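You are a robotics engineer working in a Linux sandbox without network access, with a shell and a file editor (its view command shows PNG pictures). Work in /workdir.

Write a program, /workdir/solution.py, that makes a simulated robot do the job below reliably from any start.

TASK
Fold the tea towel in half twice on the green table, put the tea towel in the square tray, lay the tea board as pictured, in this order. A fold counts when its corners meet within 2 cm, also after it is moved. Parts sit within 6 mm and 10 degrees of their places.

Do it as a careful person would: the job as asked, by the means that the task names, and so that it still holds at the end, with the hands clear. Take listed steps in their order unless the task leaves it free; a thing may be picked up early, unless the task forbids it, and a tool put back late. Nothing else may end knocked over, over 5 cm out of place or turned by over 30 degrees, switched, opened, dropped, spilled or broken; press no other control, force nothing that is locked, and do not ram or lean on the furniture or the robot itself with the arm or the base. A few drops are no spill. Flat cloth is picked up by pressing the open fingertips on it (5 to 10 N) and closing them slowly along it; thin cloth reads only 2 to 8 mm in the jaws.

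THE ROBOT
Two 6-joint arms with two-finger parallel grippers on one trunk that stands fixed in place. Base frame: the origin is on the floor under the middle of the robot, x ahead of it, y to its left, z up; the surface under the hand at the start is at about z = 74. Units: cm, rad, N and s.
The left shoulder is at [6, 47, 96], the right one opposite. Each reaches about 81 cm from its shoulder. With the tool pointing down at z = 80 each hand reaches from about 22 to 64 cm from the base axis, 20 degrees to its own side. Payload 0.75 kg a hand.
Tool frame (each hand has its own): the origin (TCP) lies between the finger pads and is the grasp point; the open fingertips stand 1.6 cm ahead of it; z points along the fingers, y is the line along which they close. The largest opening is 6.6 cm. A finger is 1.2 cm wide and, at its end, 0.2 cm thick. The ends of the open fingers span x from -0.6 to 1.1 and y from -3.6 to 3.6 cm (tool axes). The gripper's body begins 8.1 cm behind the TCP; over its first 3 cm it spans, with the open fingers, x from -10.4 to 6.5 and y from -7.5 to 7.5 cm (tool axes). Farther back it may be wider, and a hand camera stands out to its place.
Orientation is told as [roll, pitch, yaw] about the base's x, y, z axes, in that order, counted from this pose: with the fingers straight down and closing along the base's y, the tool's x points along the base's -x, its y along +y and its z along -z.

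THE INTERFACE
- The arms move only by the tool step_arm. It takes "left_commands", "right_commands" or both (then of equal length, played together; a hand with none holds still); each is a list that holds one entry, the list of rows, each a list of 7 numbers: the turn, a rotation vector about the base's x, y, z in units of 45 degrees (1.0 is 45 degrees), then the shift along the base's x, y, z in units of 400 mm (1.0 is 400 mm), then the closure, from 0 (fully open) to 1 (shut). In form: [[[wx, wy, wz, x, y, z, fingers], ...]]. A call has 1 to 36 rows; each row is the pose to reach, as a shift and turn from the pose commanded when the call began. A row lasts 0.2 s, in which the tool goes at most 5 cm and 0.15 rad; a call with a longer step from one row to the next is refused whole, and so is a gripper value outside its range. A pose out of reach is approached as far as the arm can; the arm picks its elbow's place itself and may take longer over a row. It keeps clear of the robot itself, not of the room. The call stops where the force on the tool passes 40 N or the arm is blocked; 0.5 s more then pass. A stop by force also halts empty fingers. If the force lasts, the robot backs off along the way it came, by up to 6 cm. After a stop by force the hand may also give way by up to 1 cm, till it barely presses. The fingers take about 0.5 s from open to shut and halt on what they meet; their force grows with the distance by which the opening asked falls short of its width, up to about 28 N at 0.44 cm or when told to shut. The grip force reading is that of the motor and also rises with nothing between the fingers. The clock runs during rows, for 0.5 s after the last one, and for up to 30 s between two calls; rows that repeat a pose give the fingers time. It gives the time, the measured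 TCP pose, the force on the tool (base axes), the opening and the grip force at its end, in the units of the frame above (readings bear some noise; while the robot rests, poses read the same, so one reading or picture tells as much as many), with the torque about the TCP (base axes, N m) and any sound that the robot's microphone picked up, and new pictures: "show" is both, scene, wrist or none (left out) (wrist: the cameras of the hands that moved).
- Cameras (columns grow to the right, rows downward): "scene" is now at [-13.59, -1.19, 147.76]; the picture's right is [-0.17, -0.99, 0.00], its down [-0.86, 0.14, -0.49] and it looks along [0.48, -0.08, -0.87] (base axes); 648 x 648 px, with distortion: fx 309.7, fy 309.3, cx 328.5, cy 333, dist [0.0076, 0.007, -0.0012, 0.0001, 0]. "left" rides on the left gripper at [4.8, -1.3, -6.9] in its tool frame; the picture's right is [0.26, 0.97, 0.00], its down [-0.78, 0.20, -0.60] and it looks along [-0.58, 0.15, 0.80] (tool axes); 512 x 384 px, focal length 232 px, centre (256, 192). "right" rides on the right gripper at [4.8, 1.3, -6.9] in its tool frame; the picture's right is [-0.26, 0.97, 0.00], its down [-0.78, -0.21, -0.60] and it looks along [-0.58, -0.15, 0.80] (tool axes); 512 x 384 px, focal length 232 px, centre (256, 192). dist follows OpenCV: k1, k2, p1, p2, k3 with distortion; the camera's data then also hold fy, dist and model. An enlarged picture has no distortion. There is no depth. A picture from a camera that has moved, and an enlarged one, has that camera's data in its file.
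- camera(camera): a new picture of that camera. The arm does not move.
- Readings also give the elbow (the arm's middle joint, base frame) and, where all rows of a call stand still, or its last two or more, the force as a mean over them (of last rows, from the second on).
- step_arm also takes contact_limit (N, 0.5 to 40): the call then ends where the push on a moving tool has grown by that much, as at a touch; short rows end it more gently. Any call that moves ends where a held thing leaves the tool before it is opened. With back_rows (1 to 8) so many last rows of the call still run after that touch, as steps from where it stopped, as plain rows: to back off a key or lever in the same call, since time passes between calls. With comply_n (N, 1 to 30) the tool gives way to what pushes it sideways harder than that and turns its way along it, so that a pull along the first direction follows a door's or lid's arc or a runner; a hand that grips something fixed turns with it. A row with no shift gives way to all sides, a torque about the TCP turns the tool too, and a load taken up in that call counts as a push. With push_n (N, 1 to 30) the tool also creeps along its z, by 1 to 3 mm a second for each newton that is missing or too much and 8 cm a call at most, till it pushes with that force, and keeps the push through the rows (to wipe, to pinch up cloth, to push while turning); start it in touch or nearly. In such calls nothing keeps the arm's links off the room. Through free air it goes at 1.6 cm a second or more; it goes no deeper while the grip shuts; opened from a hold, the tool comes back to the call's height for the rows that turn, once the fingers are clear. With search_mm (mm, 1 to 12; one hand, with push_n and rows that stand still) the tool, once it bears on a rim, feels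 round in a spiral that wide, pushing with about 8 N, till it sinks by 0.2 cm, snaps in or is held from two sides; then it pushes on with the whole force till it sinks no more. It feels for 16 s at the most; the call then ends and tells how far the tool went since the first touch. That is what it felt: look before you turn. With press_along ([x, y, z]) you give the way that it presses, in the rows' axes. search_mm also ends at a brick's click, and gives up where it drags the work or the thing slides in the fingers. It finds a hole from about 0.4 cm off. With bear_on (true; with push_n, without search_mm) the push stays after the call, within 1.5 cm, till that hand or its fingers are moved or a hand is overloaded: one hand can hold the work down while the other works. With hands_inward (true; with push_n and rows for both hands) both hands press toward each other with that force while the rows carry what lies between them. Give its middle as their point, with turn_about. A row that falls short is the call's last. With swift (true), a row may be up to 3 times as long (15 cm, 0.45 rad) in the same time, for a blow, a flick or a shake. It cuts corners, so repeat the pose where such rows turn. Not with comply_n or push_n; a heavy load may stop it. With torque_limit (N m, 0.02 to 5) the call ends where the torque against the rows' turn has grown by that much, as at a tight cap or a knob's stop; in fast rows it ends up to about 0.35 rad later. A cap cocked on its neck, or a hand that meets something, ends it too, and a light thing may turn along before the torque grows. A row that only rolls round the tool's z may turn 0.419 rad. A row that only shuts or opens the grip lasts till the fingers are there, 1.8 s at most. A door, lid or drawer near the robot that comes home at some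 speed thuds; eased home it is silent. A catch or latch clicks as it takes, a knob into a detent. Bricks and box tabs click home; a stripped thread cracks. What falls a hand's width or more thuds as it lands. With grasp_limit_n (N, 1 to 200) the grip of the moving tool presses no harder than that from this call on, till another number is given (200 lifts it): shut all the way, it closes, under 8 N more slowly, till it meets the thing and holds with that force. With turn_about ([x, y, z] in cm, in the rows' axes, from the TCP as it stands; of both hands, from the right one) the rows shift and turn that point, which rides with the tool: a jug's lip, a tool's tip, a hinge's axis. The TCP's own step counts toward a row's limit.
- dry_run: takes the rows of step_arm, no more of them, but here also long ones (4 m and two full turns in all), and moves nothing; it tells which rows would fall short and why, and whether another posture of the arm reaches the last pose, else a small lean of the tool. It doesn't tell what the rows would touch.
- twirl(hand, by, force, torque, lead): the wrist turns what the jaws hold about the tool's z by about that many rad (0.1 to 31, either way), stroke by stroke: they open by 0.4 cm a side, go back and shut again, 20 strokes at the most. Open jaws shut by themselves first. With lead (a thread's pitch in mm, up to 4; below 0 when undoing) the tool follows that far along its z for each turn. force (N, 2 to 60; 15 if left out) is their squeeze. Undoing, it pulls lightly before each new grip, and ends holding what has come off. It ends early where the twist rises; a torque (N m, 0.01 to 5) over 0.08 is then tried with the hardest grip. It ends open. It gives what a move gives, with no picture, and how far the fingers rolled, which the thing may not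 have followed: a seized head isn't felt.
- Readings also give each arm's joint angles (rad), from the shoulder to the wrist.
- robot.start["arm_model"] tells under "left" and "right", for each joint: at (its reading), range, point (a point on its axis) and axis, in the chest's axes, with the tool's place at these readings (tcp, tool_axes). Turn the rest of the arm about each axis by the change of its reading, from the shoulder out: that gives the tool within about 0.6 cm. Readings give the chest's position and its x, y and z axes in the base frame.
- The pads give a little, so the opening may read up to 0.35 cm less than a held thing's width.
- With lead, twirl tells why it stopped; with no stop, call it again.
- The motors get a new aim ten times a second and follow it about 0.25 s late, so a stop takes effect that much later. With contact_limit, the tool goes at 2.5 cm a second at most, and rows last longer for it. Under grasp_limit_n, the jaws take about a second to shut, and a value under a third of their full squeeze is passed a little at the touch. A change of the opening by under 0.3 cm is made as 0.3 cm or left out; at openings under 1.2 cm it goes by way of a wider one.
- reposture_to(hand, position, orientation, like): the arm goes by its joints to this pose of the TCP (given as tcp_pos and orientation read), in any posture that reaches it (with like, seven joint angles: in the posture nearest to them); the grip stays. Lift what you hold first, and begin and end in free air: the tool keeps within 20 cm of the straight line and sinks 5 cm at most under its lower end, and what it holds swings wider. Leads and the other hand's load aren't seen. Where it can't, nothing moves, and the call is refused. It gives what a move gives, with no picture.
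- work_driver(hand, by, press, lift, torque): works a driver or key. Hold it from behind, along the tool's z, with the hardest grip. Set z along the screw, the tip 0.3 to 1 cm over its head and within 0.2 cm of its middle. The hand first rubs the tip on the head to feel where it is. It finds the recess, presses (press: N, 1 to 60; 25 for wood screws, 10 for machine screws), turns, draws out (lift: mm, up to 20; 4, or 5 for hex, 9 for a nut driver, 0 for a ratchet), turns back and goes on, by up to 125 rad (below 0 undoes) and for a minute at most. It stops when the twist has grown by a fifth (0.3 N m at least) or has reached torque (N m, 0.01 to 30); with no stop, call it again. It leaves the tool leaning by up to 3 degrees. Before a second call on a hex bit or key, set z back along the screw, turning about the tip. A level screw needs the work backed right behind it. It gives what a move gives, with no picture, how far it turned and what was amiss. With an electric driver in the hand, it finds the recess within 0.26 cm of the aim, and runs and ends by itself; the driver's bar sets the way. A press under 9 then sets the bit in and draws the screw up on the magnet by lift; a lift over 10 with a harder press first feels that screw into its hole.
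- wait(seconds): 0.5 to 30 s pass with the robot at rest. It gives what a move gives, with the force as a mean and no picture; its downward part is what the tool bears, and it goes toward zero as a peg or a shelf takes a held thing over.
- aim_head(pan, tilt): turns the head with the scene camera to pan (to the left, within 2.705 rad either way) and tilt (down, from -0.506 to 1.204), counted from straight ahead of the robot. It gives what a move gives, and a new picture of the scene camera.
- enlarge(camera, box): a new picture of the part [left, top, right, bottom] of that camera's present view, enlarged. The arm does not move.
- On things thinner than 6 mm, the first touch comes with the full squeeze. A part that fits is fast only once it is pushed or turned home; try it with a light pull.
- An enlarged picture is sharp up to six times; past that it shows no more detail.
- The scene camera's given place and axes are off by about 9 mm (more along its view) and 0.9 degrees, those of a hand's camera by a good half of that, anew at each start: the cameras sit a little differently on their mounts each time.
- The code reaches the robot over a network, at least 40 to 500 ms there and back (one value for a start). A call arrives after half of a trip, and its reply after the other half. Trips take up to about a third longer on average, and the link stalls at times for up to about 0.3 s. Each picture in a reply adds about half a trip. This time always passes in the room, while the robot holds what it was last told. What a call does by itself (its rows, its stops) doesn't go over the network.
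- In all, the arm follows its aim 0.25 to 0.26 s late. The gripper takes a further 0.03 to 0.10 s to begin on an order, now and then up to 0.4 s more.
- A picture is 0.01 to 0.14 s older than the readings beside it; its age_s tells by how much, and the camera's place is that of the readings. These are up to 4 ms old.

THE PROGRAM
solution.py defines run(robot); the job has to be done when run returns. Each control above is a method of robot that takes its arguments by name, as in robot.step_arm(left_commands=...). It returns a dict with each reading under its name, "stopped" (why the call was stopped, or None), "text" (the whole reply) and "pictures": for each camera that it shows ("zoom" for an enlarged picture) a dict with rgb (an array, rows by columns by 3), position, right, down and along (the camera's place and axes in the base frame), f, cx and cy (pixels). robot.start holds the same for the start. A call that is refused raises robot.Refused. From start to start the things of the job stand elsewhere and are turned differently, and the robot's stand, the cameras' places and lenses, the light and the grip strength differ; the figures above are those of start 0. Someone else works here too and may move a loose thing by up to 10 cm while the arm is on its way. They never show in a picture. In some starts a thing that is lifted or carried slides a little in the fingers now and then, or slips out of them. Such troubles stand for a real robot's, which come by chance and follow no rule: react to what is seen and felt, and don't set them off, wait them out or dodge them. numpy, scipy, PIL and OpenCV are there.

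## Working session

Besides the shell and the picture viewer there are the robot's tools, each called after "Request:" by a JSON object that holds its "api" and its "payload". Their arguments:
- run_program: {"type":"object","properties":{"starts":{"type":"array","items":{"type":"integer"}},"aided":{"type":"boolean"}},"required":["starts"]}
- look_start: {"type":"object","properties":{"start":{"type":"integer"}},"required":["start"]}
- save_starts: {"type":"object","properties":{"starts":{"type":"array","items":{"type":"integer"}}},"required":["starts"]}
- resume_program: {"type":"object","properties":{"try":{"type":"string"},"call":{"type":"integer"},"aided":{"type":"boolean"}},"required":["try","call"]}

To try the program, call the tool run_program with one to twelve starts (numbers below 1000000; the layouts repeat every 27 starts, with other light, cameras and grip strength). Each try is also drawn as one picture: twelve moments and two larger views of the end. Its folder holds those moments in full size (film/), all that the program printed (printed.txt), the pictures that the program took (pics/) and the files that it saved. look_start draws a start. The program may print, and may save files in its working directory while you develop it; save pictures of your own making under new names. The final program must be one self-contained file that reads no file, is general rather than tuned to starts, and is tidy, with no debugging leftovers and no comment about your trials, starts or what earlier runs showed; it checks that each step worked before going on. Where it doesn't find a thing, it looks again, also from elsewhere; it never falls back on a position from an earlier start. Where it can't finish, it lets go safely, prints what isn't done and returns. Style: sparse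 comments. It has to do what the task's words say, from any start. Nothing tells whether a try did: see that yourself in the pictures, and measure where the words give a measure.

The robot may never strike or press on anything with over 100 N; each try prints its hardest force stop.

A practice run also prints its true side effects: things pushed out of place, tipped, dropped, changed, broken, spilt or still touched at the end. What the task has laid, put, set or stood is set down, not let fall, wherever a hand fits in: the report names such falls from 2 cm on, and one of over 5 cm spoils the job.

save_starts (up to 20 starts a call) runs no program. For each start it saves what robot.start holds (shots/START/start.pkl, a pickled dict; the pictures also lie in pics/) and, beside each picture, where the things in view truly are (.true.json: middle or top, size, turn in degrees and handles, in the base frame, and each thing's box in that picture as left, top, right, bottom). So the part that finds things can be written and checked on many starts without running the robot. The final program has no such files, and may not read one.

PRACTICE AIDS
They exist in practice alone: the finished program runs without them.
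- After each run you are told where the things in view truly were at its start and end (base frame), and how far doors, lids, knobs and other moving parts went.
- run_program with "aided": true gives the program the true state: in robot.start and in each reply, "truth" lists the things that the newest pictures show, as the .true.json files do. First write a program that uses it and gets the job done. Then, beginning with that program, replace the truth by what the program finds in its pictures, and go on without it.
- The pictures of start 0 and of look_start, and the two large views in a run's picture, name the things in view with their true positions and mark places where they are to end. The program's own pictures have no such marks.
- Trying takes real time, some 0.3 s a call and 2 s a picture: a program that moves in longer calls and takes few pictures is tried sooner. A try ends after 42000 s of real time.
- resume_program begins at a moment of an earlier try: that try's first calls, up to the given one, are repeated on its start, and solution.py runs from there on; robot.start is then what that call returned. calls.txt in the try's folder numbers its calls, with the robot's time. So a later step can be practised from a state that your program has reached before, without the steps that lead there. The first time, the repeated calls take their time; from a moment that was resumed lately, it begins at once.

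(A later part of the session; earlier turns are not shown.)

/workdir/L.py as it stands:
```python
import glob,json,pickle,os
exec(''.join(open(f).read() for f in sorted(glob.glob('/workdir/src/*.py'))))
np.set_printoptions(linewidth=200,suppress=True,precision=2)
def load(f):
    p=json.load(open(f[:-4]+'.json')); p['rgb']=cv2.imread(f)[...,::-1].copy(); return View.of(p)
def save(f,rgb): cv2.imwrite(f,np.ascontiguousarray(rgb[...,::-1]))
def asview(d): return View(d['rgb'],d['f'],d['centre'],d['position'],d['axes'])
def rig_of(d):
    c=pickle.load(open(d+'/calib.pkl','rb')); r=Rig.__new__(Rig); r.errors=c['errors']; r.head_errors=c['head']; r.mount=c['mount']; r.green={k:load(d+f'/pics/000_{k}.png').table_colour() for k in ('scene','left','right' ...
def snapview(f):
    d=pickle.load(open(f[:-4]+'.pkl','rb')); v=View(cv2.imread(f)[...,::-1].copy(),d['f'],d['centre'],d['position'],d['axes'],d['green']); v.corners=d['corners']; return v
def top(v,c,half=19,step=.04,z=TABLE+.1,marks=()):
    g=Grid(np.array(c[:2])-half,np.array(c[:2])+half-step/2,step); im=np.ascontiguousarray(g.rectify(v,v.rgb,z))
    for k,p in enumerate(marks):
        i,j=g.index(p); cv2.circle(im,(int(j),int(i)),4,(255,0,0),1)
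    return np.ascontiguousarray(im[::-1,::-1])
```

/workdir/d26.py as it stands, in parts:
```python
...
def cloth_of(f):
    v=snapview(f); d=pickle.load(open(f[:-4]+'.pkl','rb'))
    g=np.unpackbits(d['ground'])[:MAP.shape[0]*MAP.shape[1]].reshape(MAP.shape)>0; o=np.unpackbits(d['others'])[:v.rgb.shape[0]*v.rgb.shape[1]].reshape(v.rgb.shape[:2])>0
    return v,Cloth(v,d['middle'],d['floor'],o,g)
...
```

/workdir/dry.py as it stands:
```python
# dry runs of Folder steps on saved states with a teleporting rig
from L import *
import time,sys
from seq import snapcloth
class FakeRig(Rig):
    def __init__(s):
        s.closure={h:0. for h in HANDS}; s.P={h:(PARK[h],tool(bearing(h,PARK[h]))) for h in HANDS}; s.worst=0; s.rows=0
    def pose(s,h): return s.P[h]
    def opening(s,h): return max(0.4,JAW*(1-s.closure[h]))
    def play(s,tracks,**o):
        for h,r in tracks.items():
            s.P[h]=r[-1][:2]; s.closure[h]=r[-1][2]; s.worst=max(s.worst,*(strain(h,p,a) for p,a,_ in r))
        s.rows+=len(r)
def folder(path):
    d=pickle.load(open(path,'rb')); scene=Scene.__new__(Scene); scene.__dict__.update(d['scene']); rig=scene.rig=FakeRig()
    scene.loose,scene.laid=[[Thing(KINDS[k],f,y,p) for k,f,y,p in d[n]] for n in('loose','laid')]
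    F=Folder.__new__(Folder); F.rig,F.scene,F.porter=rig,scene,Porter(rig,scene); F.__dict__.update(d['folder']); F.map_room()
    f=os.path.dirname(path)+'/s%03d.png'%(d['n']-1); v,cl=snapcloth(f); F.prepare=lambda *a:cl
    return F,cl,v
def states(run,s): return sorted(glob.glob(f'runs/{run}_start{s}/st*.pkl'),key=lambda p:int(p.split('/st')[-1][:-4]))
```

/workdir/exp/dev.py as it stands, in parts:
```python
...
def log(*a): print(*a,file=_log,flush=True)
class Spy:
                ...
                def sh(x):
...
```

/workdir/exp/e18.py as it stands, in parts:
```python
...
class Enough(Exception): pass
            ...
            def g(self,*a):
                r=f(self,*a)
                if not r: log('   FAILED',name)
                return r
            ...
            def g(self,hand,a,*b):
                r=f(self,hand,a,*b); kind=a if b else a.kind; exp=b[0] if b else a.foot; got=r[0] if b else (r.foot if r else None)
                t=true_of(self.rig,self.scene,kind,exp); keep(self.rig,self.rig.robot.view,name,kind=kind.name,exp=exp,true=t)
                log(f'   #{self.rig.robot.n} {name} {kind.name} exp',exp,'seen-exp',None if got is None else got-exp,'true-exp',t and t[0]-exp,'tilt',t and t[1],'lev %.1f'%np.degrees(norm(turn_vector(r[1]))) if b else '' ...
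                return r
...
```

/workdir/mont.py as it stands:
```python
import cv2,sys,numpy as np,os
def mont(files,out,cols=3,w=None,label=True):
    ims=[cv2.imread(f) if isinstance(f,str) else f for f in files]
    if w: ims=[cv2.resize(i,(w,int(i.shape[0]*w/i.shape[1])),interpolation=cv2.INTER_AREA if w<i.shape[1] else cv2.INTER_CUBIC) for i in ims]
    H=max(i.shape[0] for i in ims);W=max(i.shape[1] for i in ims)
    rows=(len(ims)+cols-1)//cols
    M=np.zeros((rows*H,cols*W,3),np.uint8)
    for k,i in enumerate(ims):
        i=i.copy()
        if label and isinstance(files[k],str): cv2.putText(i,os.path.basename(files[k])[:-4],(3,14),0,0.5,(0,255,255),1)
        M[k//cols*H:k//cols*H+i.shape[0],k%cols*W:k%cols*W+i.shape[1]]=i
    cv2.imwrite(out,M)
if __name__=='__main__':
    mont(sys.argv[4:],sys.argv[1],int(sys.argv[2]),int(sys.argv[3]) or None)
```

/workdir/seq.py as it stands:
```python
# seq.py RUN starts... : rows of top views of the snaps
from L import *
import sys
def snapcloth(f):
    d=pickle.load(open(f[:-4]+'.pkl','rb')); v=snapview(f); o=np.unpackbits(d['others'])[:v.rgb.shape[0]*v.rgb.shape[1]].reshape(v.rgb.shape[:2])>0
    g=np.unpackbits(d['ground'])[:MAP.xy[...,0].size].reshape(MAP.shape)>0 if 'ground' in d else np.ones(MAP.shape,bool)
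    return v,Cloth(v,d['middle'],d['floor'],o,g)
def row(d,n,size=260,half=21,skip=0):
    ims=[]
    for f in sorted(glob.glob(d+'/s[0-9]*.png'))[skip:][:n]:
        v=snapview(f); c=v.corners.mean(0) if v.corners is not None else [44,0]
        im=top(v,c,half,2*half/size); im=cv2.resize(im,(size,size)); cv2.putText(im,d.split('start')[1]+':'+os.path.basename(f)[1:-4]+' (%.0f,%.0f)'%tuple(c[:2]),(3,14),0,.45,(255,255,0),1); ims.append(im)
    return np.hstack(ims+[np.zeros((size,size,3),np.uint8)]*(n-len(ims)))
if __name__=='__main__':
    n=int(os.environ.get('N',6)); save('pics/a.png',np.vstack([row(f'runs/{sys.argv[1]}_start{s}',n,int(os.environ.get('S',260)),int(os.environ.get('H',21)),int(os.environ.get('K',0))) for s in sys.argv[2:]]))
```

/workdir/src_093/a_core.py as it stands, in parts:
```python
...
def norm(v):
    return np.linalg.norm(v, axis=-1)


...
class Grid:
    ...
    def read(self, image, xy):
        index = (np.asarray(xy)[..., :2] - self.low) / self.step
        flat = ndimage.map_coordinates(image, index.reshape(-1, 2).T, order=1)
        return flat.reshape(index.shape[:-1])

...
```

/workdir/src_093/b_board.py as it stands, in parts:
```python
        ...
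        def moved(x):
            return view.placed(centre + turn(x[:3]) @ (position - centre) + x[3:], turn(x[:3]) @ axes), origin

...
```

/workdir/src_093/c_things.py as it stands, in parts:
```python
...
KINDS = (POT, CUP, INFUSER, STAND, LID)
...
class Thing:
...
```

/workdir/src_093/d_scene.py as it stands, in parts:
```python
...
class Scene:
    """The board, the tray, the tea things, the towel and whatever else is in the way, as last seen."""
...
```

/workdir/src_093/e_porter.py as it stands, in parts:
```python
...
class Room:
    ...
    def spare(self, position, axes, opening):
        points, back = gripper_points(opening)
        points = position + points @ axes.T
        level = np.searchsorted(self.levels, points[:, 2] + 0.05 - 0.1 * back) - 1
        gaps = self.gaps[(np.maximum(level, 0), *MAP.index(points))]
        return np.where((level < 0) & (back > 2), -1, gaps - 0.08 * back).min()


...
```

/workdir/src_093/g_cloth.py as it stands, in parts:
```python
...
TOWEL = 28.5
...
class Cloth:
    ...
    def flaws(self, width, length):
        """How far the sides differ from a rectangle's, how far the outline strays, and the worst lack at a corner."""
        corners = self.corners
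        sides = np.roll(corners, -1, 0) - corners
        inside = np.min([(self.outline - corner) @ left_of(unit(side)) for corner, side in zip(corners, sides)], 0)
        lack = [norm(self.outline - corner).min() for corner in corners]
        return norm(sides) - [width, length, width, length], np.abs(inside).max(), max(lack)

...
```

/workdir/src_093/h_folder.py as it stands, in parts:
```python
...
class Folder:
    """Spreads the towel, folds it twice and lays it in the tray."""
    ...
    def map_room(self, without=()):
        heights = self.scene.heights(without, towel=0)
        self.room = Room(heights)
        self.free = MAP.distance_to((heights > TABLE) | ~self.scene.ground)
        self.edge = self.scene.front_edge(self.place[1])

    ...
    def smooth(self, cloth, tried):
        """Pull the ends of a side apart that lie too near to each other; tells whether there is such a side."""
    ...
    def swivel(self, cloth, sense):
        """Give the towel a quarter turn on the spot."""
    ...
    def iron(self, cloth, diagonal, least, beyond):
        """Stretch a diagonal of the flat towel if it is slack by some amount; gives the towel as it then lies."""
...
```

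```bash
cd /workdir && cat > d40.py <<'E'
import re,glob,sys
rows=[]
for d in sorted(glob.glob('runs/0[89][0-9]_start*')):
    try: L=open(d+'/log.txt').read().split('\n')
    except: continue
    for i,l in enumerate(L):
        m=re.match(r'>>> (fold1) stage (\d) (\S+) (.*)',l)
        if m:
            k=[j for j in range(i) if L[j].startswith('   before')][-1]
            p=[x for x in L[k:i] if ' pinch ' in x]
            if not p: continue
            jaws=re.findall(r"\]\), (\d\.\d+)\)",p[0]); aims=re.findall(r"tip-aim', array\((\[.*?\])",p[0])
            rows.append((float(m[3]),m[2],d[5:],jaws,aims,L[k].split('before')[1],m[4]))
for r in sorted(rows): print(*r)
E
python d40.py | cut -c1-200; grep -n "tray" src/d_scene.py src/e_porter.py
```

```text
0.4 1 093_start136 ['0.23', '0.57'] ['[ 0.11, -0.29,  0.28]', '[-0.37, -0.33,  0.24]']  [27.9, 28.0, 28.2, 28.5, 39.4, 40.2] T-A [0.1 0.3] U-B [-0.1  0.1]
0.4 1 093_start139 ['0.22', '0.22'] ['[-0.45,  0.23,  0.15]', '[-0.08, -0.23,  0.39]']  [27.8, 27.8, 28.2, 28.3, 38.9, 40.4] T-A [-0.2  0.3] U-B [ 0.2 -0.1]
0.5 1 080_start82 ['0.23', '0.23'] ['[-0.18,  0.08,  0.23]', '[-0.31, -0.22,  0.27]']  [28.4, 28.4, 28.5, 28.7, 40.2, 40.4] T-A [0.2 0.4] U-B [0.1 0.2]
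0.5 1 080_start99 ['0.19', '0.54'] ['[ 0.33, -0.18,  0.33]', '[-0.45, -0.33,  0.22]']  [27.2, 28.0, 28.1, 28.5, 39.0, 40.1] T-A [ 0.3 -0.1] U-B [0.4 0.2]
0.5 1 083_start54 ['0.2', '0.55'] ['[0.18, 0.16, 0.14]', '[-0.34, -0.41,  0.2 ]']  [28.1, 28.2, 28.4, 28.4, 39.8, 40.2] T-A [-0.3 -0.1] U-B [-0.5 -0.1]
0.5 1 088_start109 ['0.23', '0.23'] ['[-0.2 ,  0.14,  0.24]', '[-0.24, -0.23,  0.21]']  [27.9, 28.2, 28.3, 28.5, 39.6, 40.2] T-A [0.3 0.4] U-B [ 0.  -0.1]
0.5 1 088_start115 ['0.23', '0.23'] ['[-0.36,  0.22,  0.13]', '[0.04, 0.24, 0.29]']  [28.0, 28.0, 28.1, 28.2, 39.3, 40.1] T-A [0.1 0.4] U-B [-0.1  0.3]
0.5 1 093_start134 ['0.22', '0.22'] ['[-0.43,  0.28,  0.04]', '[-0.35, -0.24,  0.24]']  [27.7, 28.1, 28.3, 28.4, 39.1, 40.4] T-A [-0.2  0.4] U-B [-0.2  0.2]
0.5 1 093_start141 ['0.23', '0.23'] ['[-0.34,  0.23,  0.05]', '[-0.3 , -0.48,  0.25]']  [28.2, 28.4, 28.5, 28.5, 39.7, 40.7] T-A [-0.3  0.3] U-B [-0.3  0.2]
0.6 1 080_start106 ['0.22', '0.22'] ['[-0.36,  0.1 ,  0.12]', '[-0.16, -0.37,  0.49]']  [28.0, 28.1, 28.1, 28.3, 39.3, 40.3] T-A [-0.1  0.6] U-B [-0.4  0.2]
0.6 1 083_start54 ['0.22', '0.22'] ['[-0.03,  0.09,  0.13]', '[-0.18,  0.  ,  0.24]']  [27.9, 28.0, 28.2, 28.4, 39.4, 40.1] T-A [-0.2  0.5] U-B [-0.1 -0.1]
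0.6 1 083_start61 ['0.22', '0.22'] ['[-0.33,  0.35,  0.07]', '[-0.28, -0.33,  0.28]']  [28.1, 28.1, 28.2, 28.2, 39.2, 40.5] T-A [-0.3  0.3] U-B [-0.5  0.4]
0.6 1 088_start110 ['0.22', '0.22'] ['[-0.04, -0.03,  0.1 ]', '[0.13, 0.08, 0.23]']  [27.7, 28.1, 28.2, 28.2, 39.0, 40.3] T-A [0.3 0.4] U-B [-0.3  0.2]
0.6 1 089_start122 ['0.21', '0.21'] ['[-0.05, -0.11,  0.13]', '[-0.1 , -0.08,  0.37]']  [28.1, 28.1, 28.4, 28.5, 39.3, 40.6] T-A [-0.2  0.5] U-B [-0.3  0. ]
0.6 1 093_start142 ['0.24', '0.24'] ['[-0.1 ,  0.02,  0.14]', '[-0.33, -0.18,  0.24]']  [28.2, 28.4, 28.4, 28.6, 40.1, 40.3] T-A [0.3 0.5] U-B [-0.1  0.3]
0.7 1 080_start100 ['0.21', '0.21'] ['[-0.28,  0.05,  0.28]', '[-0.32,  0.02,  0.23]']  [28.1, 28.2, 28.2, 28.4, 39.9, 40.0] T-A [0.2 0.5] U-B [0.2 0.4]
0.7 1 080_start84 ['0.23', '0.24'] ['[-0.  , -0.13,  0.06]', '[0.02, 0.2 , 0.2 ]']  [28.1, 28.2, 28.4, 28.7, 39.7, 40.5] T-A [-0.1  0.7] U-B [0.1 0.6]
0.7 1 088_start108 ['0.23', '0.55'] ['[0.  , 0.03, 0.26]', '[-0.36, -0.31,  0.18]']  [28.0, 28.3, 28.3, 28.5, 39.5, 40.5] T-A [0.4 0.6] U-B [-0.1 -0.4]
0.7 1 088_start111 ['0.51', '0.49'] ['[-0.42,  0.16,  0.03]', '[-0.15,  0.04,  0.19]']  [27.8, 28.3, 28.3, 28.6, 39.5, 40.5] T-A [-0.1  0.7] U-B [0.  0.5]
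0.7 1 088_start116 ['0.22', '0.22'] ['[-0.03,  0.  ,  0.23]', '[-0.37, -0.3 ,  0.19]']  [28.1, 28.1, 28.1, 28.2, 39.0, 40.5] T-A [0.1 0.7] U-B [-0.5 -0.5]
0.7 1 088_start118 ['0.23', '0.23'] ['[-0.07,  0.35,  0.11]', '[-0.29, -0.36,  0.26]']  [28.2, 28.3, 28.5, 28.5, 39.9, 40.4] T-A [0.5 0.5] U-B [ 0.3 -0.1]
0.8 1 080_start107 ['0.21', '0.23'] ['[-0.28,  0.28,  0.04]', '[-0.4 , -0.13,  0.24]']  [27.7, 27.9, 27.9, 28.4, 38.6, 40.5] T-A [-0.4  0.7] U-B [-0.2  0.4]
0.8 1 080_start81 ['0.29', '0.29'] ['[-0.06,  0.3 ,  0.2 ]', '[ 0.14, -0.02,  0.22]']  [27.9, 28.3, 28.5, 28.6, 39.5, 40.6] T-A [-0.3  0.7] U-B [-0.2  0.4]
0.8 1 089_start120 ['0.23', '0.23'] ['[-0.24,  0.36,  0.03]', '[-0.37, -0.02,  0.27]']  [27.9, 28.1, 28.2, 28.8, 39.3, 40.6] T-A [-0.3  0.7] U-B [-0.1  0.2]
0.8 1 089_start121 ['0.22', '0.22'] ['[ 0.06, -0.13,  0.07]', '[-0.34, -0.33,  0.26]']  [28.1, 28.1, 28.2, 28.4, 39.3, 40.5] T-A [0.  0.8] U-B [-0.3  0.3]
0.9 1 083_start73 ['0.17', '0.23'] ['[ 0.14, -0.15,  0.15]', '[-0.32, -0.03,  0.41]']  [27.7, 27.7, 27.9, 28.6, 38.9, 40.1] T-A [-0.6  0.1] U-B [-0.8  0. ]
0.9 1 083_start74 ['0.2', '0.22'] ['[-0.43,  0.19,  0.11]', '[0.  , 0.11, 0.29]']  [27.4, 27.9, 28.2, 28.4, 39.5, 39.6] T-A [0.4 0.8] U-B [ 0.3 -0.1]
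0.9 1 088_start112 ['0.23', '0.21'] ['[-0.37,  0.16,  0.15]', '[-0.14, -0.06,  0.52]']  [27.7, 28.1, 28.2, 28.3, 38.8, 40.6] T-A [0.  0.7] U-B [-0.3 -0.8]
0.9 1 093_start132 ['0.17', '0.22'] ['[ 0.13, -0.2 ,  0.22]', '[0.03, 0.01, 0.18]']  [26.8, 27.9, 28.0, 28.2, 38.8, 39.6] T-A [-0.8 -0.3] U-B [-0.5  0.2]
0.9 1 093_start135 ['0.23', '0.23'] ['[-0.31,  0.41,  0.16]', '[-0.38, -0.36,  0.27]']  [28.0, 28.0, 28.1, 28.6, 39.0, 40.6] T-A [-0.6  0.7] U-B [-0.3  0.2]
0.9 1 093_start138 ['0.35', '0.23'] ['[-0.27,  0.26,  0.04]', '[-0.11,  0.27,  0.16]']  [27.8, 27.9, 28.1, 28.5, 39.0, 40.4] T-A [-0.4  0.8] U-B [-0.2  0.4]
0.9 1 093_start143 ['0.25', '0.5'] ['[-0.33,  0.29,  0.13]', '[-0.42, -0.13,  0.21]']  [28.2, 28.2, 28.4, 28.6, 39.6, 40.6] T-A [-0.1  0.9] U-B [-0.2 -0.2]
1.0 1 088_start113 ['0.22', '0.23'] ['[-0.16,  0.42,  0.17]', '[ 0.13, -0.01,  0.18]']  [27.6, 27.6, 27.6, 28.3, 38.7, 39.9] T-A [0.8 0.6] U-B [0.2 0.1]
1.0 1 089_start123 ['0.21', '0.21'] ['[-0.38,  0.22,  0.15]', '[-0.23, -0.26,  0.19]']  [27.9, 28.2, 28.2, 28.3, 39.0, 40.6] T-A [-0.6  0.8] U-B [-0.2  0.3]
1.1 1 080_start86 ['0.22', '0.22'] ['[ 0.05, -0.45,  0.16]', '[0.16, 0.11, 0.2 ]']  [28.3, 28.5, 28.6, 28.6, 40.1, 40.5] T-A [0.7 0.9] U-B [ 0.2 -0.1]
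1.1 1 083_start71 ['0.24', '0.23'] ['[0.06, 0.35, 0.12]', '[-0.29, -0.5 ,  0.19]']  [27.7, 27.9, 28.2, 28.5, 38.7, 40.6] T-A [-0.4  0.9] U-B [-0.6  0.8]
1.2 1 088_start113 ['0.22', '0.23'] ['[-0.01,  0.23,  0.17]', '[-0.38, -0.28,  0.17]']  [27.4, 27.9, 28.2, 28.4, 39.2, 40.0] T-A [1.  0.7] U-B [ 0.2 -0.5]
1.2 1 088_start117 ['0.22', '0.22'] ['[-0.24,  0.38,  0.08]', '[-0.4 , -0.19,  0.24]']  [27.7, 28.3, 28.4, 28.6, 39.3, 40.6] T-A [-0.4  1.1] U-B [-0.2  0.4]
1.2 1 089_start126 ['0.24', '0.24'] ['[ 0.12, -0.33,  0.3 ]', '[-0.22, -0.04,  0.22]']  [28.2, 28.4, 28.4, 28.6, 39.8, 40.5] T-A [0.2 1.2] U-B [0.1 0.7]
1.2 1 093_start133 ['0.2', '0.23'] ['[-0.38,  0.29,  0.15]', '[-0.34, -0.21,  0.23]']  [28.0, 28.3, 28.4, 28.5, 39.5, 40.5] T-A [-0.3  1.2] U-B [-0.2  0.4]
1.3 1 083_start55 ['0.2', '0.24'] ['[ 0.07, -0.09,  0.33]', '[-0.04,  0.11,  0.23]']  [28.2, 28.2, 28.4, 28.4, 39.9, 40.1] T-A [0.9 0.9] U-B [0.8 0.4]
1.3 1 083_start70 ['0.19', '0.53'] ['[-0.19,  0.25,  0.14]', '[-0.41, -0.22,  0.24]']  [27.5, 27.6, 28.0, 28.0, 38.6, 39.9] T-A [-0.1  0.6] U-B [-0.5 -0.3]
1.4 1 083_start59 ['0.2', '0.24'] ['[-0.12,  0.3 ,  0.12]', '[-0.41, -0.22,  0.21]']  [28.0, 28.1, 28.3, 28.4, 39.8, 40.0] T-A [1.2 0.8] U-B [ 0.4 -0.1]
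1.4 1 083_start78 ['0.22', '0.22'] ['[ 0.  , -0.09,  0.34]', '[-0.3 , -0.26,  0.19]']  [28.2, 28.2, 28.5, 28.7, 39.7, 40.5] T-A [-1.3  0.4] U-B [-0.5  0.9]
1.4 1 089_start125 ['0.23', '0.23'] ['[-0.09,  0.26,  0.13]', '[-0.33, -0.28,  0.4 ]']  [27.8, 28.2, 28.4, 28.4, 39.1, 40.6] T-A [-0.6  1.2] U-B [-0.4  0.5]
1.5 1 089_start127 ['0.24', '0.24'] ['[ 0.02, -0.19,  0.23]', '[-0.55, -0.14,  0.23]']  [26.0, 26.8, 27.6, 28.4, 38.2, 38.6] T-A [-0.4  1.4] U-B [-0.8  0.2]
1.6 1 089_start130 ['0.23', '0.23'] ['[-0.13, -0.32,  0.18]', '[0.12, 0.04, 0.24]']  [27.8, 28.3, 28.3, 28.6, 39.2, 40.7] T-A [-0.5  1.5] U-B [-0.5  0.7]
1.6 1 093_start140 ['0.23', '0.23'] ['[0.03, 0.1 , 0.23]', '[ 0.1 , -0.  ,  0.24]']  [28.0, 28.3, 28.3, 28.3, 39.7, 40.2] T-A [1.  1.3] U-B [0.4 0.4]
1.7 1 083_start74 ['0.22', '0.22'] ['[-0.22,  0.08,  0.11]', '[0.11, 0.02, 0.26]']  [27.4, 27.6, 28.5, 28.5, 38.4, 40.7] T-A [-0.7  1.3] U-B [-0.5  1.1]
1.7 1 083_start76 ['0.23', '0.22'] ['[ 0.08, -0.12,  0.26]', '[0.17, 0.08, 0.2 ]']  [28.0, 28.1, 28.4, 28.6, 39.7, 40.3] T-A [0.5 1.6] U-B [0.6 0.2]
1.9 1 083_start78 ['0.18', '0.22'] ['[-0.28,  0.04,  0.3 ]', '[-0.51, -0.12,  0.2 ]']  [26.1, 26.6, 27.3, 27.7, 37.8, 38.4] T-A [ 0.4 -1.9] U-B [-0.6  0.7]
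2.3 1 083_start72 ['0.19', '0.22'] ['[ 0.45, -0.2 ,  0.21]', '[-0.47, -0.06,  0.19]']  [26.8, 27.2, 27.2, 28.0, 38.3, 38.9] T-A [-0.5 -2.2] U-B [-0.2  0.1]
2.6 1 080_start105 ['0.23', '0.23'] ['[ 0.13, -0.29,  0.2 ]', '[-0.53, -0.19,  0.21]']  [27.0, 27.8, 28.0, 28.5, 38.2, 40.5] T-A [1.1 1.2] U-B [1.1 2.4]
3.0 0 083_start73 ['0.17', '0.23'] ['[ 0.22, -0.1 ,  0.22]', '[0.01, 0.1 , 0.25]']  [25.3, 26.4, 27.5, 28.1, 37.6, 38.2] T-A [2.9 0.7] U-B [ 0.9 -1. ]
3.0 1 080_start101 ['0.23', '0.21'] ['[-0.05, -0.18,  0.18]', '[-0.28, -0.16,  0.23]']  [27.1, 27.7, 27.7, 28.5, 38.9, 39.6] T-A [-2.   2.3] U-B [-0.5  1.3]
3.1 0 083_start59 ['0.2', '0.24'] ['[ 0.24, -0.21,  0.2 ]', '[0.01, 0.  , 0.21]']  [25.8, 26.8, 27.8, 28.0, 36.4, 40.1] T-A [-3.1  0.4] U-B [-1.  1.]
3.2 0 083_start71 ['0.18', '0.2'] ['[-0.4 ,  0.21,  0.1 ]', '[-0.35, -0.2 ,  0.23]']  [27.9, 28.1, 28.4, 28.4, 39.2, 40.5] T-A [1.7 0.3] U-B [ 1.5 -2.8]
3.9 0 093_start137 ['0.5', '0.22'] ['[-0.02, -0.07,  0.16]', '[-0.44, -0.23,  0.23]']  [28.0, 28.2, 28.2, 28.3, 39.1, 40.6] T-A [0.8 3.8] U-B [1.3 0.3]
4.7 0 083_start61 ['0.22', '0.19'] ['[-0.3 ,  0.18,  0.09]', '[0.11, 0.13, 0.29]']  [25.7, 26.6, 27.5, 28.5, 36.1, 40.3] T-A [-2.9  3.7] U-B [-1.7  1.6]
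src/d_scene.py:58:    """The board, the tray, the tea things, the towel and whatever else is in the way, as last seen."""
src/d_scene.py:61:        self.rig, self.board, self.tray = rig, board, None
src/d_scene.py:73:        tray = wooden_box(view, TRAY_SIZE)
src/d_scene.py:74:        self.tray = self.tray if tray is None else tray
src/d_scene.py:75:        if self.tray is None:
src/d_scene.py:76:            raise Trouble("the tray is not in sight")
src/d_scene.py:81:        for place, size, top in ((self.board, BOARD_SIZE, BOARD_RIM), (self.tray, TRAY_SIZE, TRAY_RIM)):
src/d_scene.py:154:        return TRAY_FLOOR if within(self.tray, TRAY_SIZE, xy) else TABLE
src/d_scene.py:160:                                        (self.tray, TRAY_SIZE, TRAY_RIM, TRAY_FLOOR)):
```

```bash
cd /workdir && cat > d41.py <<'E'
from L import *
import sys,re
for s in sys.argv[2:]:
    d=f'runs/{sys.argv[1]}_start{s}'; last=None
    for f in sorted(glob.glob(d+'/st*.pkl'),key=lambda p:int(p.split('/st')[-1][:-4])):
        P=pickle.load(open(f,'rb')); t=P['scene']['tray']
        if last is None or norm(t[:2]-last[:2])>.25 or abs(t[2]-last[2])>.02: print(s,P['n'],t)
        last=t
E
python d41.py 093 136 140 141 142; W=190 C=8 python spv.py 093 141 138 137
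```

```text
136 92 [56.11 16.32  1.59]
136 253 [55.97 16.85  1.57]
140 106 [59.19 12.51  1.47]
140 195 [59.17 13.43  1.43]
141 109 [56.74 24.73  1.71]
141 239 [57.24 24.94  1.73]
141 278 [57.12 26.41  1.7 ]
142 103 [52.9  26.9   1.57]
142 178 [52.86 27.4   1.58]
```

View /workdir/pics/a.png

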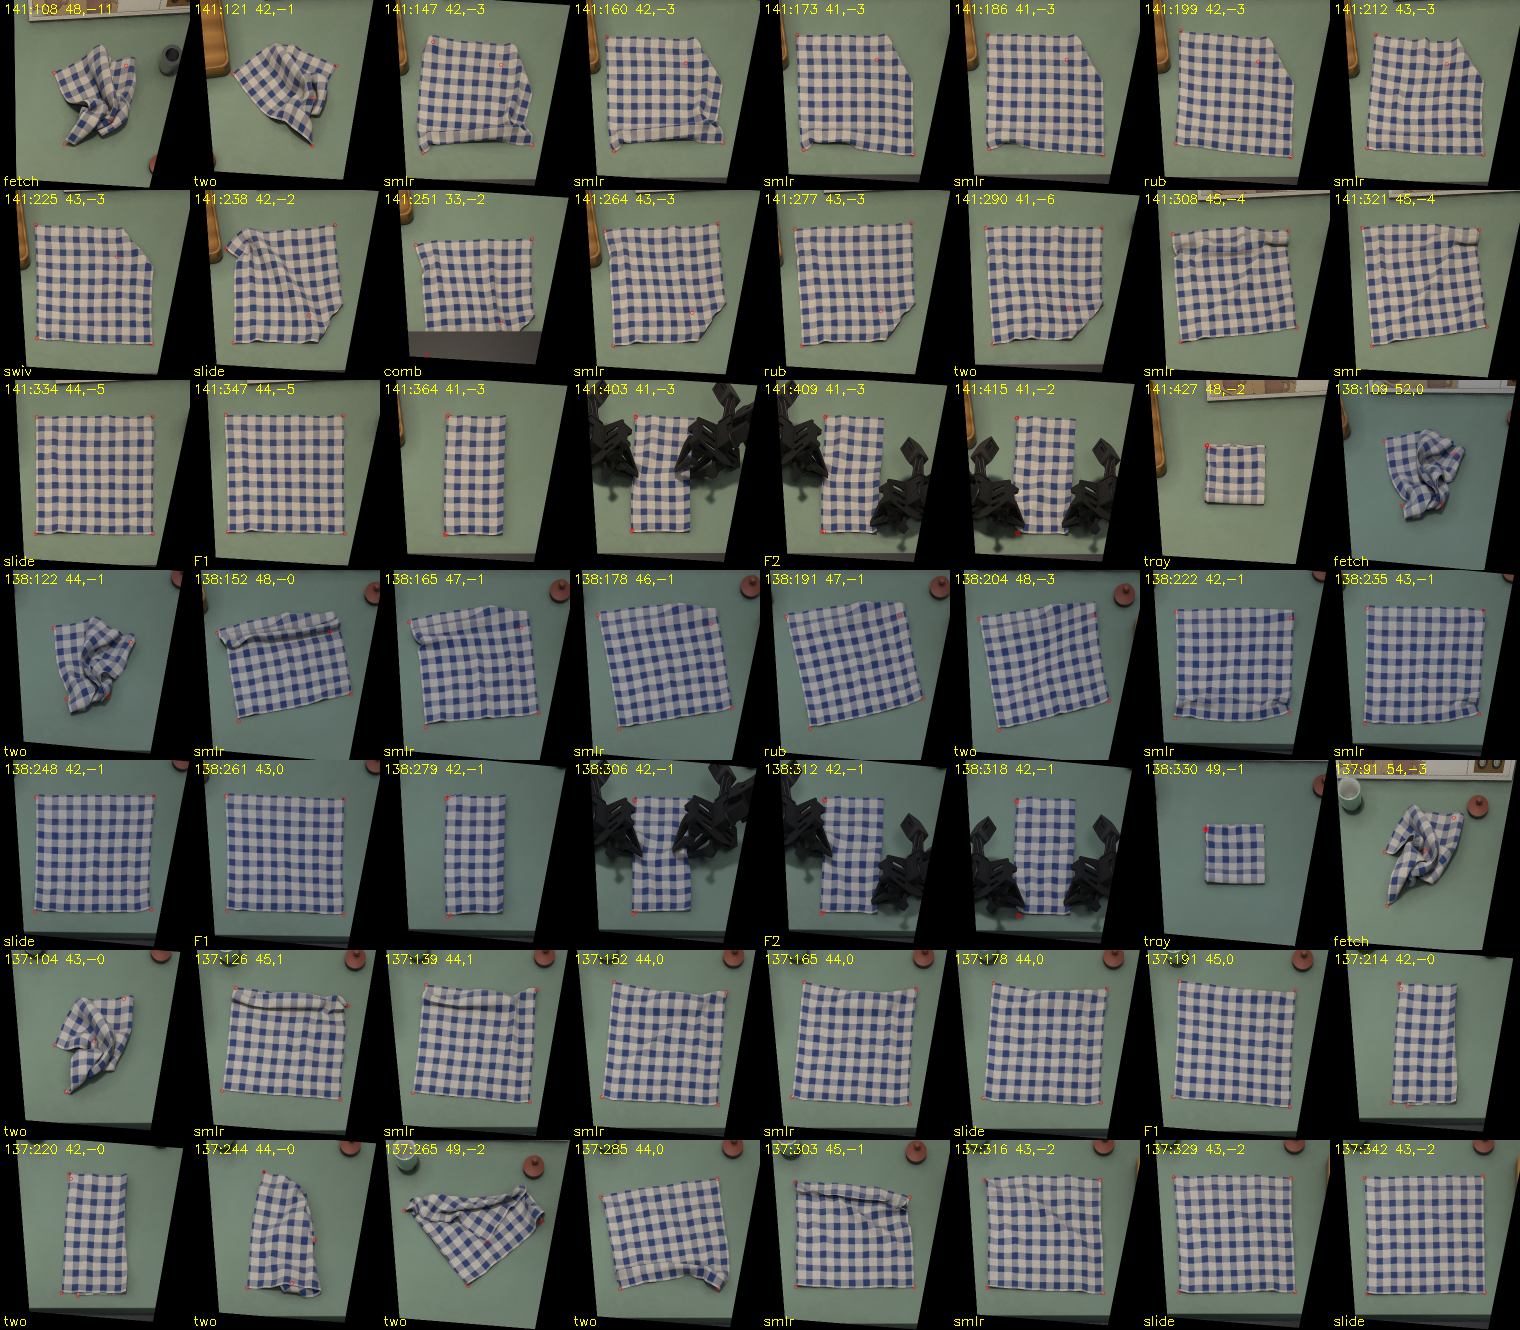

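```bash
cd /workdir && cat > d42.py <<'E'
from dry import *
from d26 import cloth_of
import re
for run,s,lo,hi in (('093',141,225,291),('093',136,230,253),('093',140,170,195),('093',142,150,178)):
    d=f'runs/{run}_start{s}'; L=open(d+'/log.txt').read().split('\n'); n=None
    for l in L:
        m=re.match(r'STATE st(\d+)',l)
        if m: n=int(m[1])
        if n and lo<=n<hi and not l.startswith(('STATE',' [')): print(s,l[:210])
E
python d42.py; grep -n "class Room" -A40 src/*.py | head -70
```

```text
141    area 0.93
141 #226-226 t=367.9 rt=1299 lies_flat  1.06 -> False
141 #226-226 t=367.9 rt=1299 smooth  {frozenset({2, 3}): np.float64(2.873575663566509), frozenset -> False
141    slide [('left', array([33.52,  7.17]), np.float64(0.21), array([18.9 , -0.26])), ('right', array([ 52.72, -12.79]), np.float64(0.21), array([-20.26,   0.51]))]
141 #226-233 t=385.2 rt=1389 swivel  -1 -> True
141 #238 t=386.2 rt=1403 SNAP [[28.3, 9.9, 0.3], [35.0, -8.4, 0.1], [56.8, -14.5, 0.1], [51.1, 11.7, 0.5]] top 75.9
141    area 0.84
141    slide [('left', array([39.3,  5.9]), np.float64(-0.21), array([-13.56,  -0.05])), ('right', array([ 39.57, -12.28]), np.float64(0.0), array([-13.47,  -0.05]))]
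141 #251 t=406.0 rt=1480 SNAP [[16.1, 9.3, -2.1], [23.8, -8.5, 0.1], [44.0, -16.1, 0.1], [42.6, 12.1, 0.1]] top 75.5
141    area 0.72
141    slide [('left', array([39.83,  7.77]), np.float64(0.38), array([13.97,  0.  ])), ('right', array([ 40.73, -12.05]), np.float64(0.21), array([13.97,  0.  ]))]
141 #226-259 t=424.8 rt=1528 comb  -> True
141 #264 t=425.8 rt=1539 SNAP [[28.7, 9.8, 0.3], [36.7, -9.3, 0.1], [58.2, -15.6, 0.1], [56.5, 11.9, 0.1]] top 75.1
141    area 0.91
141 #265-265 t=429.2 rt=1541 lies_flat  1.06 -> False
141    slide [('left', array([54.96, 10.26]), np.float64(0.21), array([-0.12,  2.06])), ('right', array([ 56.41, -14.03]), np.float64(0.38), array([ 0.12, -2.06]))]
141 #265-272 t=443.1 rt=1584 smooth  {'combs': 1} -> True
141 #277 t=444.4 rt=1596 SNAP [[28.7, 9.7, 0.3], [37.0, -9.3, 0.1], [58.3, -16.8, 0.1], [56.9, 11.4, 0.1]] top 75.1
141    area 0.93
141 #278-278 t=448.0 rt=1599 lies_flat  1.06 -> False
141 #278-278 t=448.0 rt=1599 smooth  {'combs': 1, frozenset({2, 3}): np.float64(1.531007154337611 -> False
141    slide [('left', array([47.25,  0.38]), np.float64(0.63), array([0., 0.])), ('right', array([37.85, -9.6 ]), np.float64(0.38), array([-8.63, -9.16]))]
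141 #278-285 t=465.6 rt=1674 rub  1 -> True
141 #290 t=466.8 rt=1691 SNAP [[26.6, 6.5, 0.3], [35.3, -12.0, 0.1], [54.8, -20.0, 0.1], [54.7, 8.2, 0.1]] top 75.4
140    area 0.93
140 #182-182 t=287.6 rt=1017 lies_flat  1.06 -> False
140    slide [('left', array([54.39, -2.66]), np.float64(0.63), array([-0.02,  2.52])), ('right', array([ 54.55, -24.46]), np.float64(0.0), array([ 0.02, -2.52]))]
140 #182-189 t=301.7 rt=1061 smooth  {frozenset({0, 3}): np.float64(3.9626538503136857), frozense -> True
140 #194 t=302.7 rt=1072 SNAP [[29.6, -0.8, 0.2], [29.9, -28.5, 0.2], [57.2, -30.5, 0.1], [57.2, -2.0, 0.1]] top 75.2
142    area 0.93
142 #152-152 t=272.7 rt=916 lies_flat  1.06 -> False
142 #152-152 t=272.7 rt=916 shift [[ 28.18  13.94]
142    slide [('left', array([ 33.07, -12.12]), np.float64(0.52), array([-3.12, -0.21])), ('right', array([ 55.  , -10.63]), np.float64(0.38), array([3.12, 0.21]))]
142 #152-159 t=289.4 rt=977 smooth  {frozenset({0, 3}): np.float64(2.871695174019269)} -> True
142 #164 t=290.5 rt=989 SNAP [[27.6, 14.3, 0.2], [29.9, -13.9, 0.1], [57.9, -12.9, 0.1], [56.1, 14.9, 0.2]] top 74.7
142    area 0.99
142 #165-165 t=294.9 rt=992 lies_flat  1.06 -> True
142 #165-165 t=294.9 rt=992 lies_flat  1.41 -> True
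142 >>> flat after 4 t 294.9
142 #165-165 t=294.9 rt=992 iron  (0,2) 0.90 0.40 -> 
142    slide [('left', array([53.86, 12.81]), np.float64(0.21), array([1.12, 1.26])), ('right', array([ 31.92, -11.74]), np.float64(0.0), array([-1.12, -1.26]))]
142 #177 t=310.1 rt=1050 SNAP [[28.2, 14.5, 0.2], [29.6, -13.9, 0.1], [57.8, -12.5, 0.1], [56.8, 15.9, 0.1]] top 74.8
src/e_porter.py:23:class Room:
src/e_porter.py-24-    """Tells how far the gripper stays from a map of heights."""
src/e_porter.py-25-
src/e_porter.py-26-    def __init__(self, heights):
src/e_porter.py-27-        self.levels = TABLE + np.r_[np.arange(0, 10, 0.25), 20]
src/e_porter.py-28-        self.gaps = np.stack([MAP.distance_to(heights > level + 0.01) for level in self.levels]) - MAP.step / 2
src/e_porter.py-29-
src/e_porter.py-30-    def spare(self, position, axes, opening):
src/e_porter.py-31-        points, back = gripper_points(opening)
src/e_porter.py-32-        points = position + points @ axes.T
src/e_porter.py-33-        level = np.searchsorted(self.levels, points[:, 2] + 0.05 - 0.1 * back) - 1
src/e_porter.py-34-        gaps = self.gaps[(np.maximum(level, 0), *MAP.index(points))]
src/e_porter.py-35-        return np.where((level < 0) & (back > 2), -1, gaps - 0.08 * back).min()
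src/e_porter.py-36-
src/e_porter.py-37-
src/e_porter.py-38-def grasp_pose(thing, lean, yaw):
src/e_porter.py-39-    hold, axes = thing.kind.hold(lean), tool(yaw, lean, yaw)
src/e_porter.py-40-    point = at([0, 0], hold.height + (0.1 if thing.kind is POT else 0.3) * np.sin(lean))
src/e_porter.py-41-    if hold is POT_WALL:
src/e_porter.py-42-        side = 1 if np.sin(yaw - thing.yaw) > 0 else -1
src/e_porter.py-43-        axes = turn(0.36 * side * at(heading(yaw), 0.0)) @ axes
src/e_porter.py-44-        point = at(2.1 * side * left_of(heading(yaw)) - 0.5 * np.sin(lean) * heading(yaw), hold.height)
src/e_porter.py-45-    return thing.foot + point + (hold.depth - TIP) * axes[:, 2], axes
src/e_porter.py-46-
src/e_porter.py-47-
src/e_porter.py-48-def grasp_costs(hand, thing, room):
src/e_porter.py-49-    """What each grasp costs, by lean and by yaw from the thing's own; infinite if blocked or out of reach."""
src/e_porter.py-50-    costs = np.full((len(LEANS), len(YAWS)), np.inf)
src/e_porter.py-51-    distance = norm((thing.foot - SHOULDER[hand])[:2])
src/e_porter.py-52-    off = np.abs(wrap(thing.yaw + YAWS - bearing(hand, thing.foot)))
src/e_porter.py-53-    for row, lean in enumerate(LEANS[:5] if thing.kind is POT else LEANS):
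src/e_porter.py-54-        near_enough = np.hypot(distance - 22 * np.sin(lean) * np.cos(off), 20 * np.sin(lean) * np.sin(off)) < 60
src/e_porter.py-55-        for column in np.flatnonzero(near_enough & (off < (1.5 if row and distance > 40 else 2.7))):
src/e_porter.py-56-            position, axes = grasp_pose(thing, lean, thing.yaw + YAWS[column])
src/e_porter.py-57-            spare = room.spare(position, axes, thing.kind.hold(lean).jaws())
src/e_porter.py-58-            effort = strain(hand, position, axes) if spare > 0.1 else 1
src/e_porter.py-59-            if effort < 1:
src/e_porter.py-60-                costs[row, column] = 1.5 * effort ** 2 + 3 * max(0, 1 - spare) + 0.15 * off[column]
src/e_porter.py-61-    return costs + LEANS[:, None] * (1.5 if thing.kind in (CUP, INFUSER, LID) else 2.5)
src/e_porter.py-62-
src/e_porter.py-63-
```

```bash
cd /workdir && cat > d43.py <<'E'
from dry import *
from d26 import cloth_of
def F_of(run,s,n):
    d=f'runs/{run}_start{s}'; P=pickle.load(open(f'{d}/st{n:03d}.pkl','rb')); scene=Scene.__new__(Scene); scene.__dict__.update(P['scene']); rig=scene.rig=FakeRig()
    scene.loose,scene.laid=[[Thing(KINDS[k],f,y,p) for k,f,y,p in P[m]] for m in('loose','laid')]
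    F=Folder.__new__(Folder); F.rig,F.scene=rig,scene; F.__dict__.update(P['folder']); F.map_room()
    v,cl=cloth_of(d+'/s%03d.png'%(n-1)); F.prepare=lambda:cl
    F.slide=lambda g,sh: print('   ',[(h,np.round(x.xy,1).tolist(),round(float(x.pitch),2),round(float(x.yaw),2),np.round(sh[h],1).tolist(),[round(float(F.room.spare(*x.moved(p*np.atleast_2d(sh[h])[-1]).pose(),0.8)),1) for p in (0,.6,1)]) for h,x in g.items()])
    return F,cl
if __name__=='__main__':
    F,cl=F_of('093',141,265); F.smooth(cl,{})
    F,cl=F_of('093',140,182); F.smooth(cl,{})
    F,cl=F_of('093',142,165); F.iron(cl,[3,1],-1,1)
    F,cl=F_of('093',141,291); print(cl.ears,cdist(cl.corners,cl.outline).min(1),cl.is_open,cl.area/TOWEL**2)
    F,cl=F_of('093',141,226); F.swivel(cl,-1)
    F,cl=F_of('093',138,205); print(cl.ears,cdist(cl.corners,cl.outline).min(1),cl.is_open,cl.area/TOWEL**2,cl.flaws(TOWEL,TOWEL))
E
python d43.py; grep -n "def gripper_points" -B12 -A22 src/*.py; grep -n "^STATE\|fold_once\|fold_again\|to_tray\|slide" runs/093_start136/log.txt | cut -c1-200 | sed -n 12,34p
```

```text
    [('left', [55.0, 10.3], 0.21, -1.04, [-0.1, 2.1], [1.6, 0.4, -0.4]), ('right', [56.4, -14.0], 0.38, 0.58, [0.1, -2.1], [1.9, 1.9, 1.9])]
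    [('left', [54.4, -2.7], 0.63, -0.4, [-0.0, 2.5], [0.4, 0.3, -0.5]), ('right', [54.6, -24.5], 0.0, 0.43, [0.0, -2.5], [3.9, 3.9, 3.9])]
    [('left', [53.9, 12.8], 0.21, -1.42, [[1.1, 1.3]], [2.0, 1.2, 0.8]), ('right', [31.9, -11.7], 0.0, 0.94, [[-1.1, -1.3]], [2.8, 1.8, 1.3])]
[] [0.12 4.79 0.17 0.79] False 0.896583564173592
    [('left', [33.5, 7.2], 0.21, -0.97, [[3.4, 2.4], [7.4, 3.6], [11.6, 3.6], [15.5, 2.2], [18.9, -0.3]], [5.5, 4.1, 4.3]), ('right', [52.7, -12.8], 0.21, 0.63, [[-3.7, -2.5], [-8.0, -3.8], [-12.5, -3.7], [-16.7, -2.2], [-20.3, 0.5]], [2.8, 13.1, 5.1])]
[] [0.63 0.47 0.52 0.21] True 0.9083410280086183 (array([-1.02, -3.24, -0.68, -0.6 ]), np.float64(0.5407887984019066), np.float64(0.6348586170019481))
src/e_porter.py-1-
src/e_porter.py-2-
src/e_porter.py-3-# ---------------------------------------------------------------- planning grasps and ways
src/e_porter.py-4-
src/e_porter.py-5-LEANS = np.radians([0, 10, 20, 30, 38, 45, 50, 55, 60])
src/e_porter.py-6-YAWS = np.radians(np.arange(0, 360, 10))
src/e_porter.py-7-LIMB_JAWS = 2.8
src/e_porter.py-8-
src/e_porter.py-9-
src/e_porter.py-10-@cache
src/e_porter.py:11:def gripper_points(opening):
src/e_porter.py-12-    """Points on the gripper's hull in tool axes, each with how far it lies behind the fingertips."""
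src/e_porter.py-13-    points = [[x, side * (opening / 2 + y), TIP - back] for back in (0, 0.7, 1.4, 2.2, 3.5, 5, 6.5, 8) for side in (1, -1)
src/e_porter.py-14-              for x in (-0.6 - 0.1 * back, 0, 0.6 + 0.22 * back) for y in (0, 0.3 + 0.33 * back)]
src/e_porter.py-15-    points += [[x, y, -6.4] for x in (3.0, 6.5) for y in (-2.5, 0, 2.5)]
src/e_porter.py-16-    points += [[x, y, z] for x in (-3.5, 0, 3.5) for y in (-7.5, -5.2, 5.2, 7.5) for z in (-8.1, -12)]
src/e_porter.py-17-    points += [[x, y, z] for z, back in ((-8.1, -10.4), (-10.7, -10.4), (-13.3, -12.3), (-16, -12.3))
src/e_porter.py-18-               for x in np.linspace(back, 6.5, 8) for y in (-3.3, 0, 3.3)]
src/e_porter.py-19-    points += [[x, y, z] for x in (-5, 0, 5) for y in (-4, 0, 4) for z in (-19, -22.5)]
src/e_porter.py-20-    return np.array(points), np.minimum(TIP - np.array(points)[:, 2], 9)
src/e_porter.py-21-
src/e_porter.py-22-
src/e_porter.py-23-class Room:
src/e_porter.py-24-    """Tells how far the gripper stays from a map of heights."""
src/e_porter.py-25-
src/e_porter.py-26-    def __init__(self, heights):
src/e_porter.py-27-        self.levels = TABLE + np.r_[np.arange(0, 10, 0.25), 20]
src/e_porter.py-28-        self.gaps = np.stack([MAP.distance_to(heights > level + 0.01) for level in self.levels]) - MAP.step / 2
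src/e_porter.py-29-
src/e_porter.py-30-    def spare(self, position, axes, opening):
src/e_porter.py-31-        points, back = gripper_points(opening)
src/e_porter.py-32-        points = position + points @ axes.T
src/e_porter.py-33-        level = np.searchsorted(self.levels, points[:, 2] + 0.05 - 0.1 * back) - 1
78:   slide [('left', array([34.86, -7.75]), np.float64(0.38), array([-6.96,  0.94])), ('right', array([ 57.17, -11.62]), np.float64(0.38), array([-5.07,  6.15]))]
84:#185-192 t=348.3 rt=1290 fold_again  1 -> None
86:STATE st198 call 198 t 353.5
134:#198-247 t=426.9 rt=1779 fold_again  2 -> None
136:STATE st253 call 253 t 432.1
142:   slide [('left', array([44.57, -3.27]), np.float64(0.73), array([-9.25, -0.53])), ('right', array([50.34, -8.81]), np.float64(0.63), array([-9.4 , -0.69]))]
149:#253-261 t=449.1 rt=1873 to_tray  1 -> None
151:STATE st267 call 267 t 454.5
174:   slide [('left', array([58.57, 20.39]), np.float64(0.21), array([1.  , 0.08]))]
177:#267-309 t=524.6 rt=2456 to_tray  2 -> None
179:STATE st315 call 315 t 529.5
```

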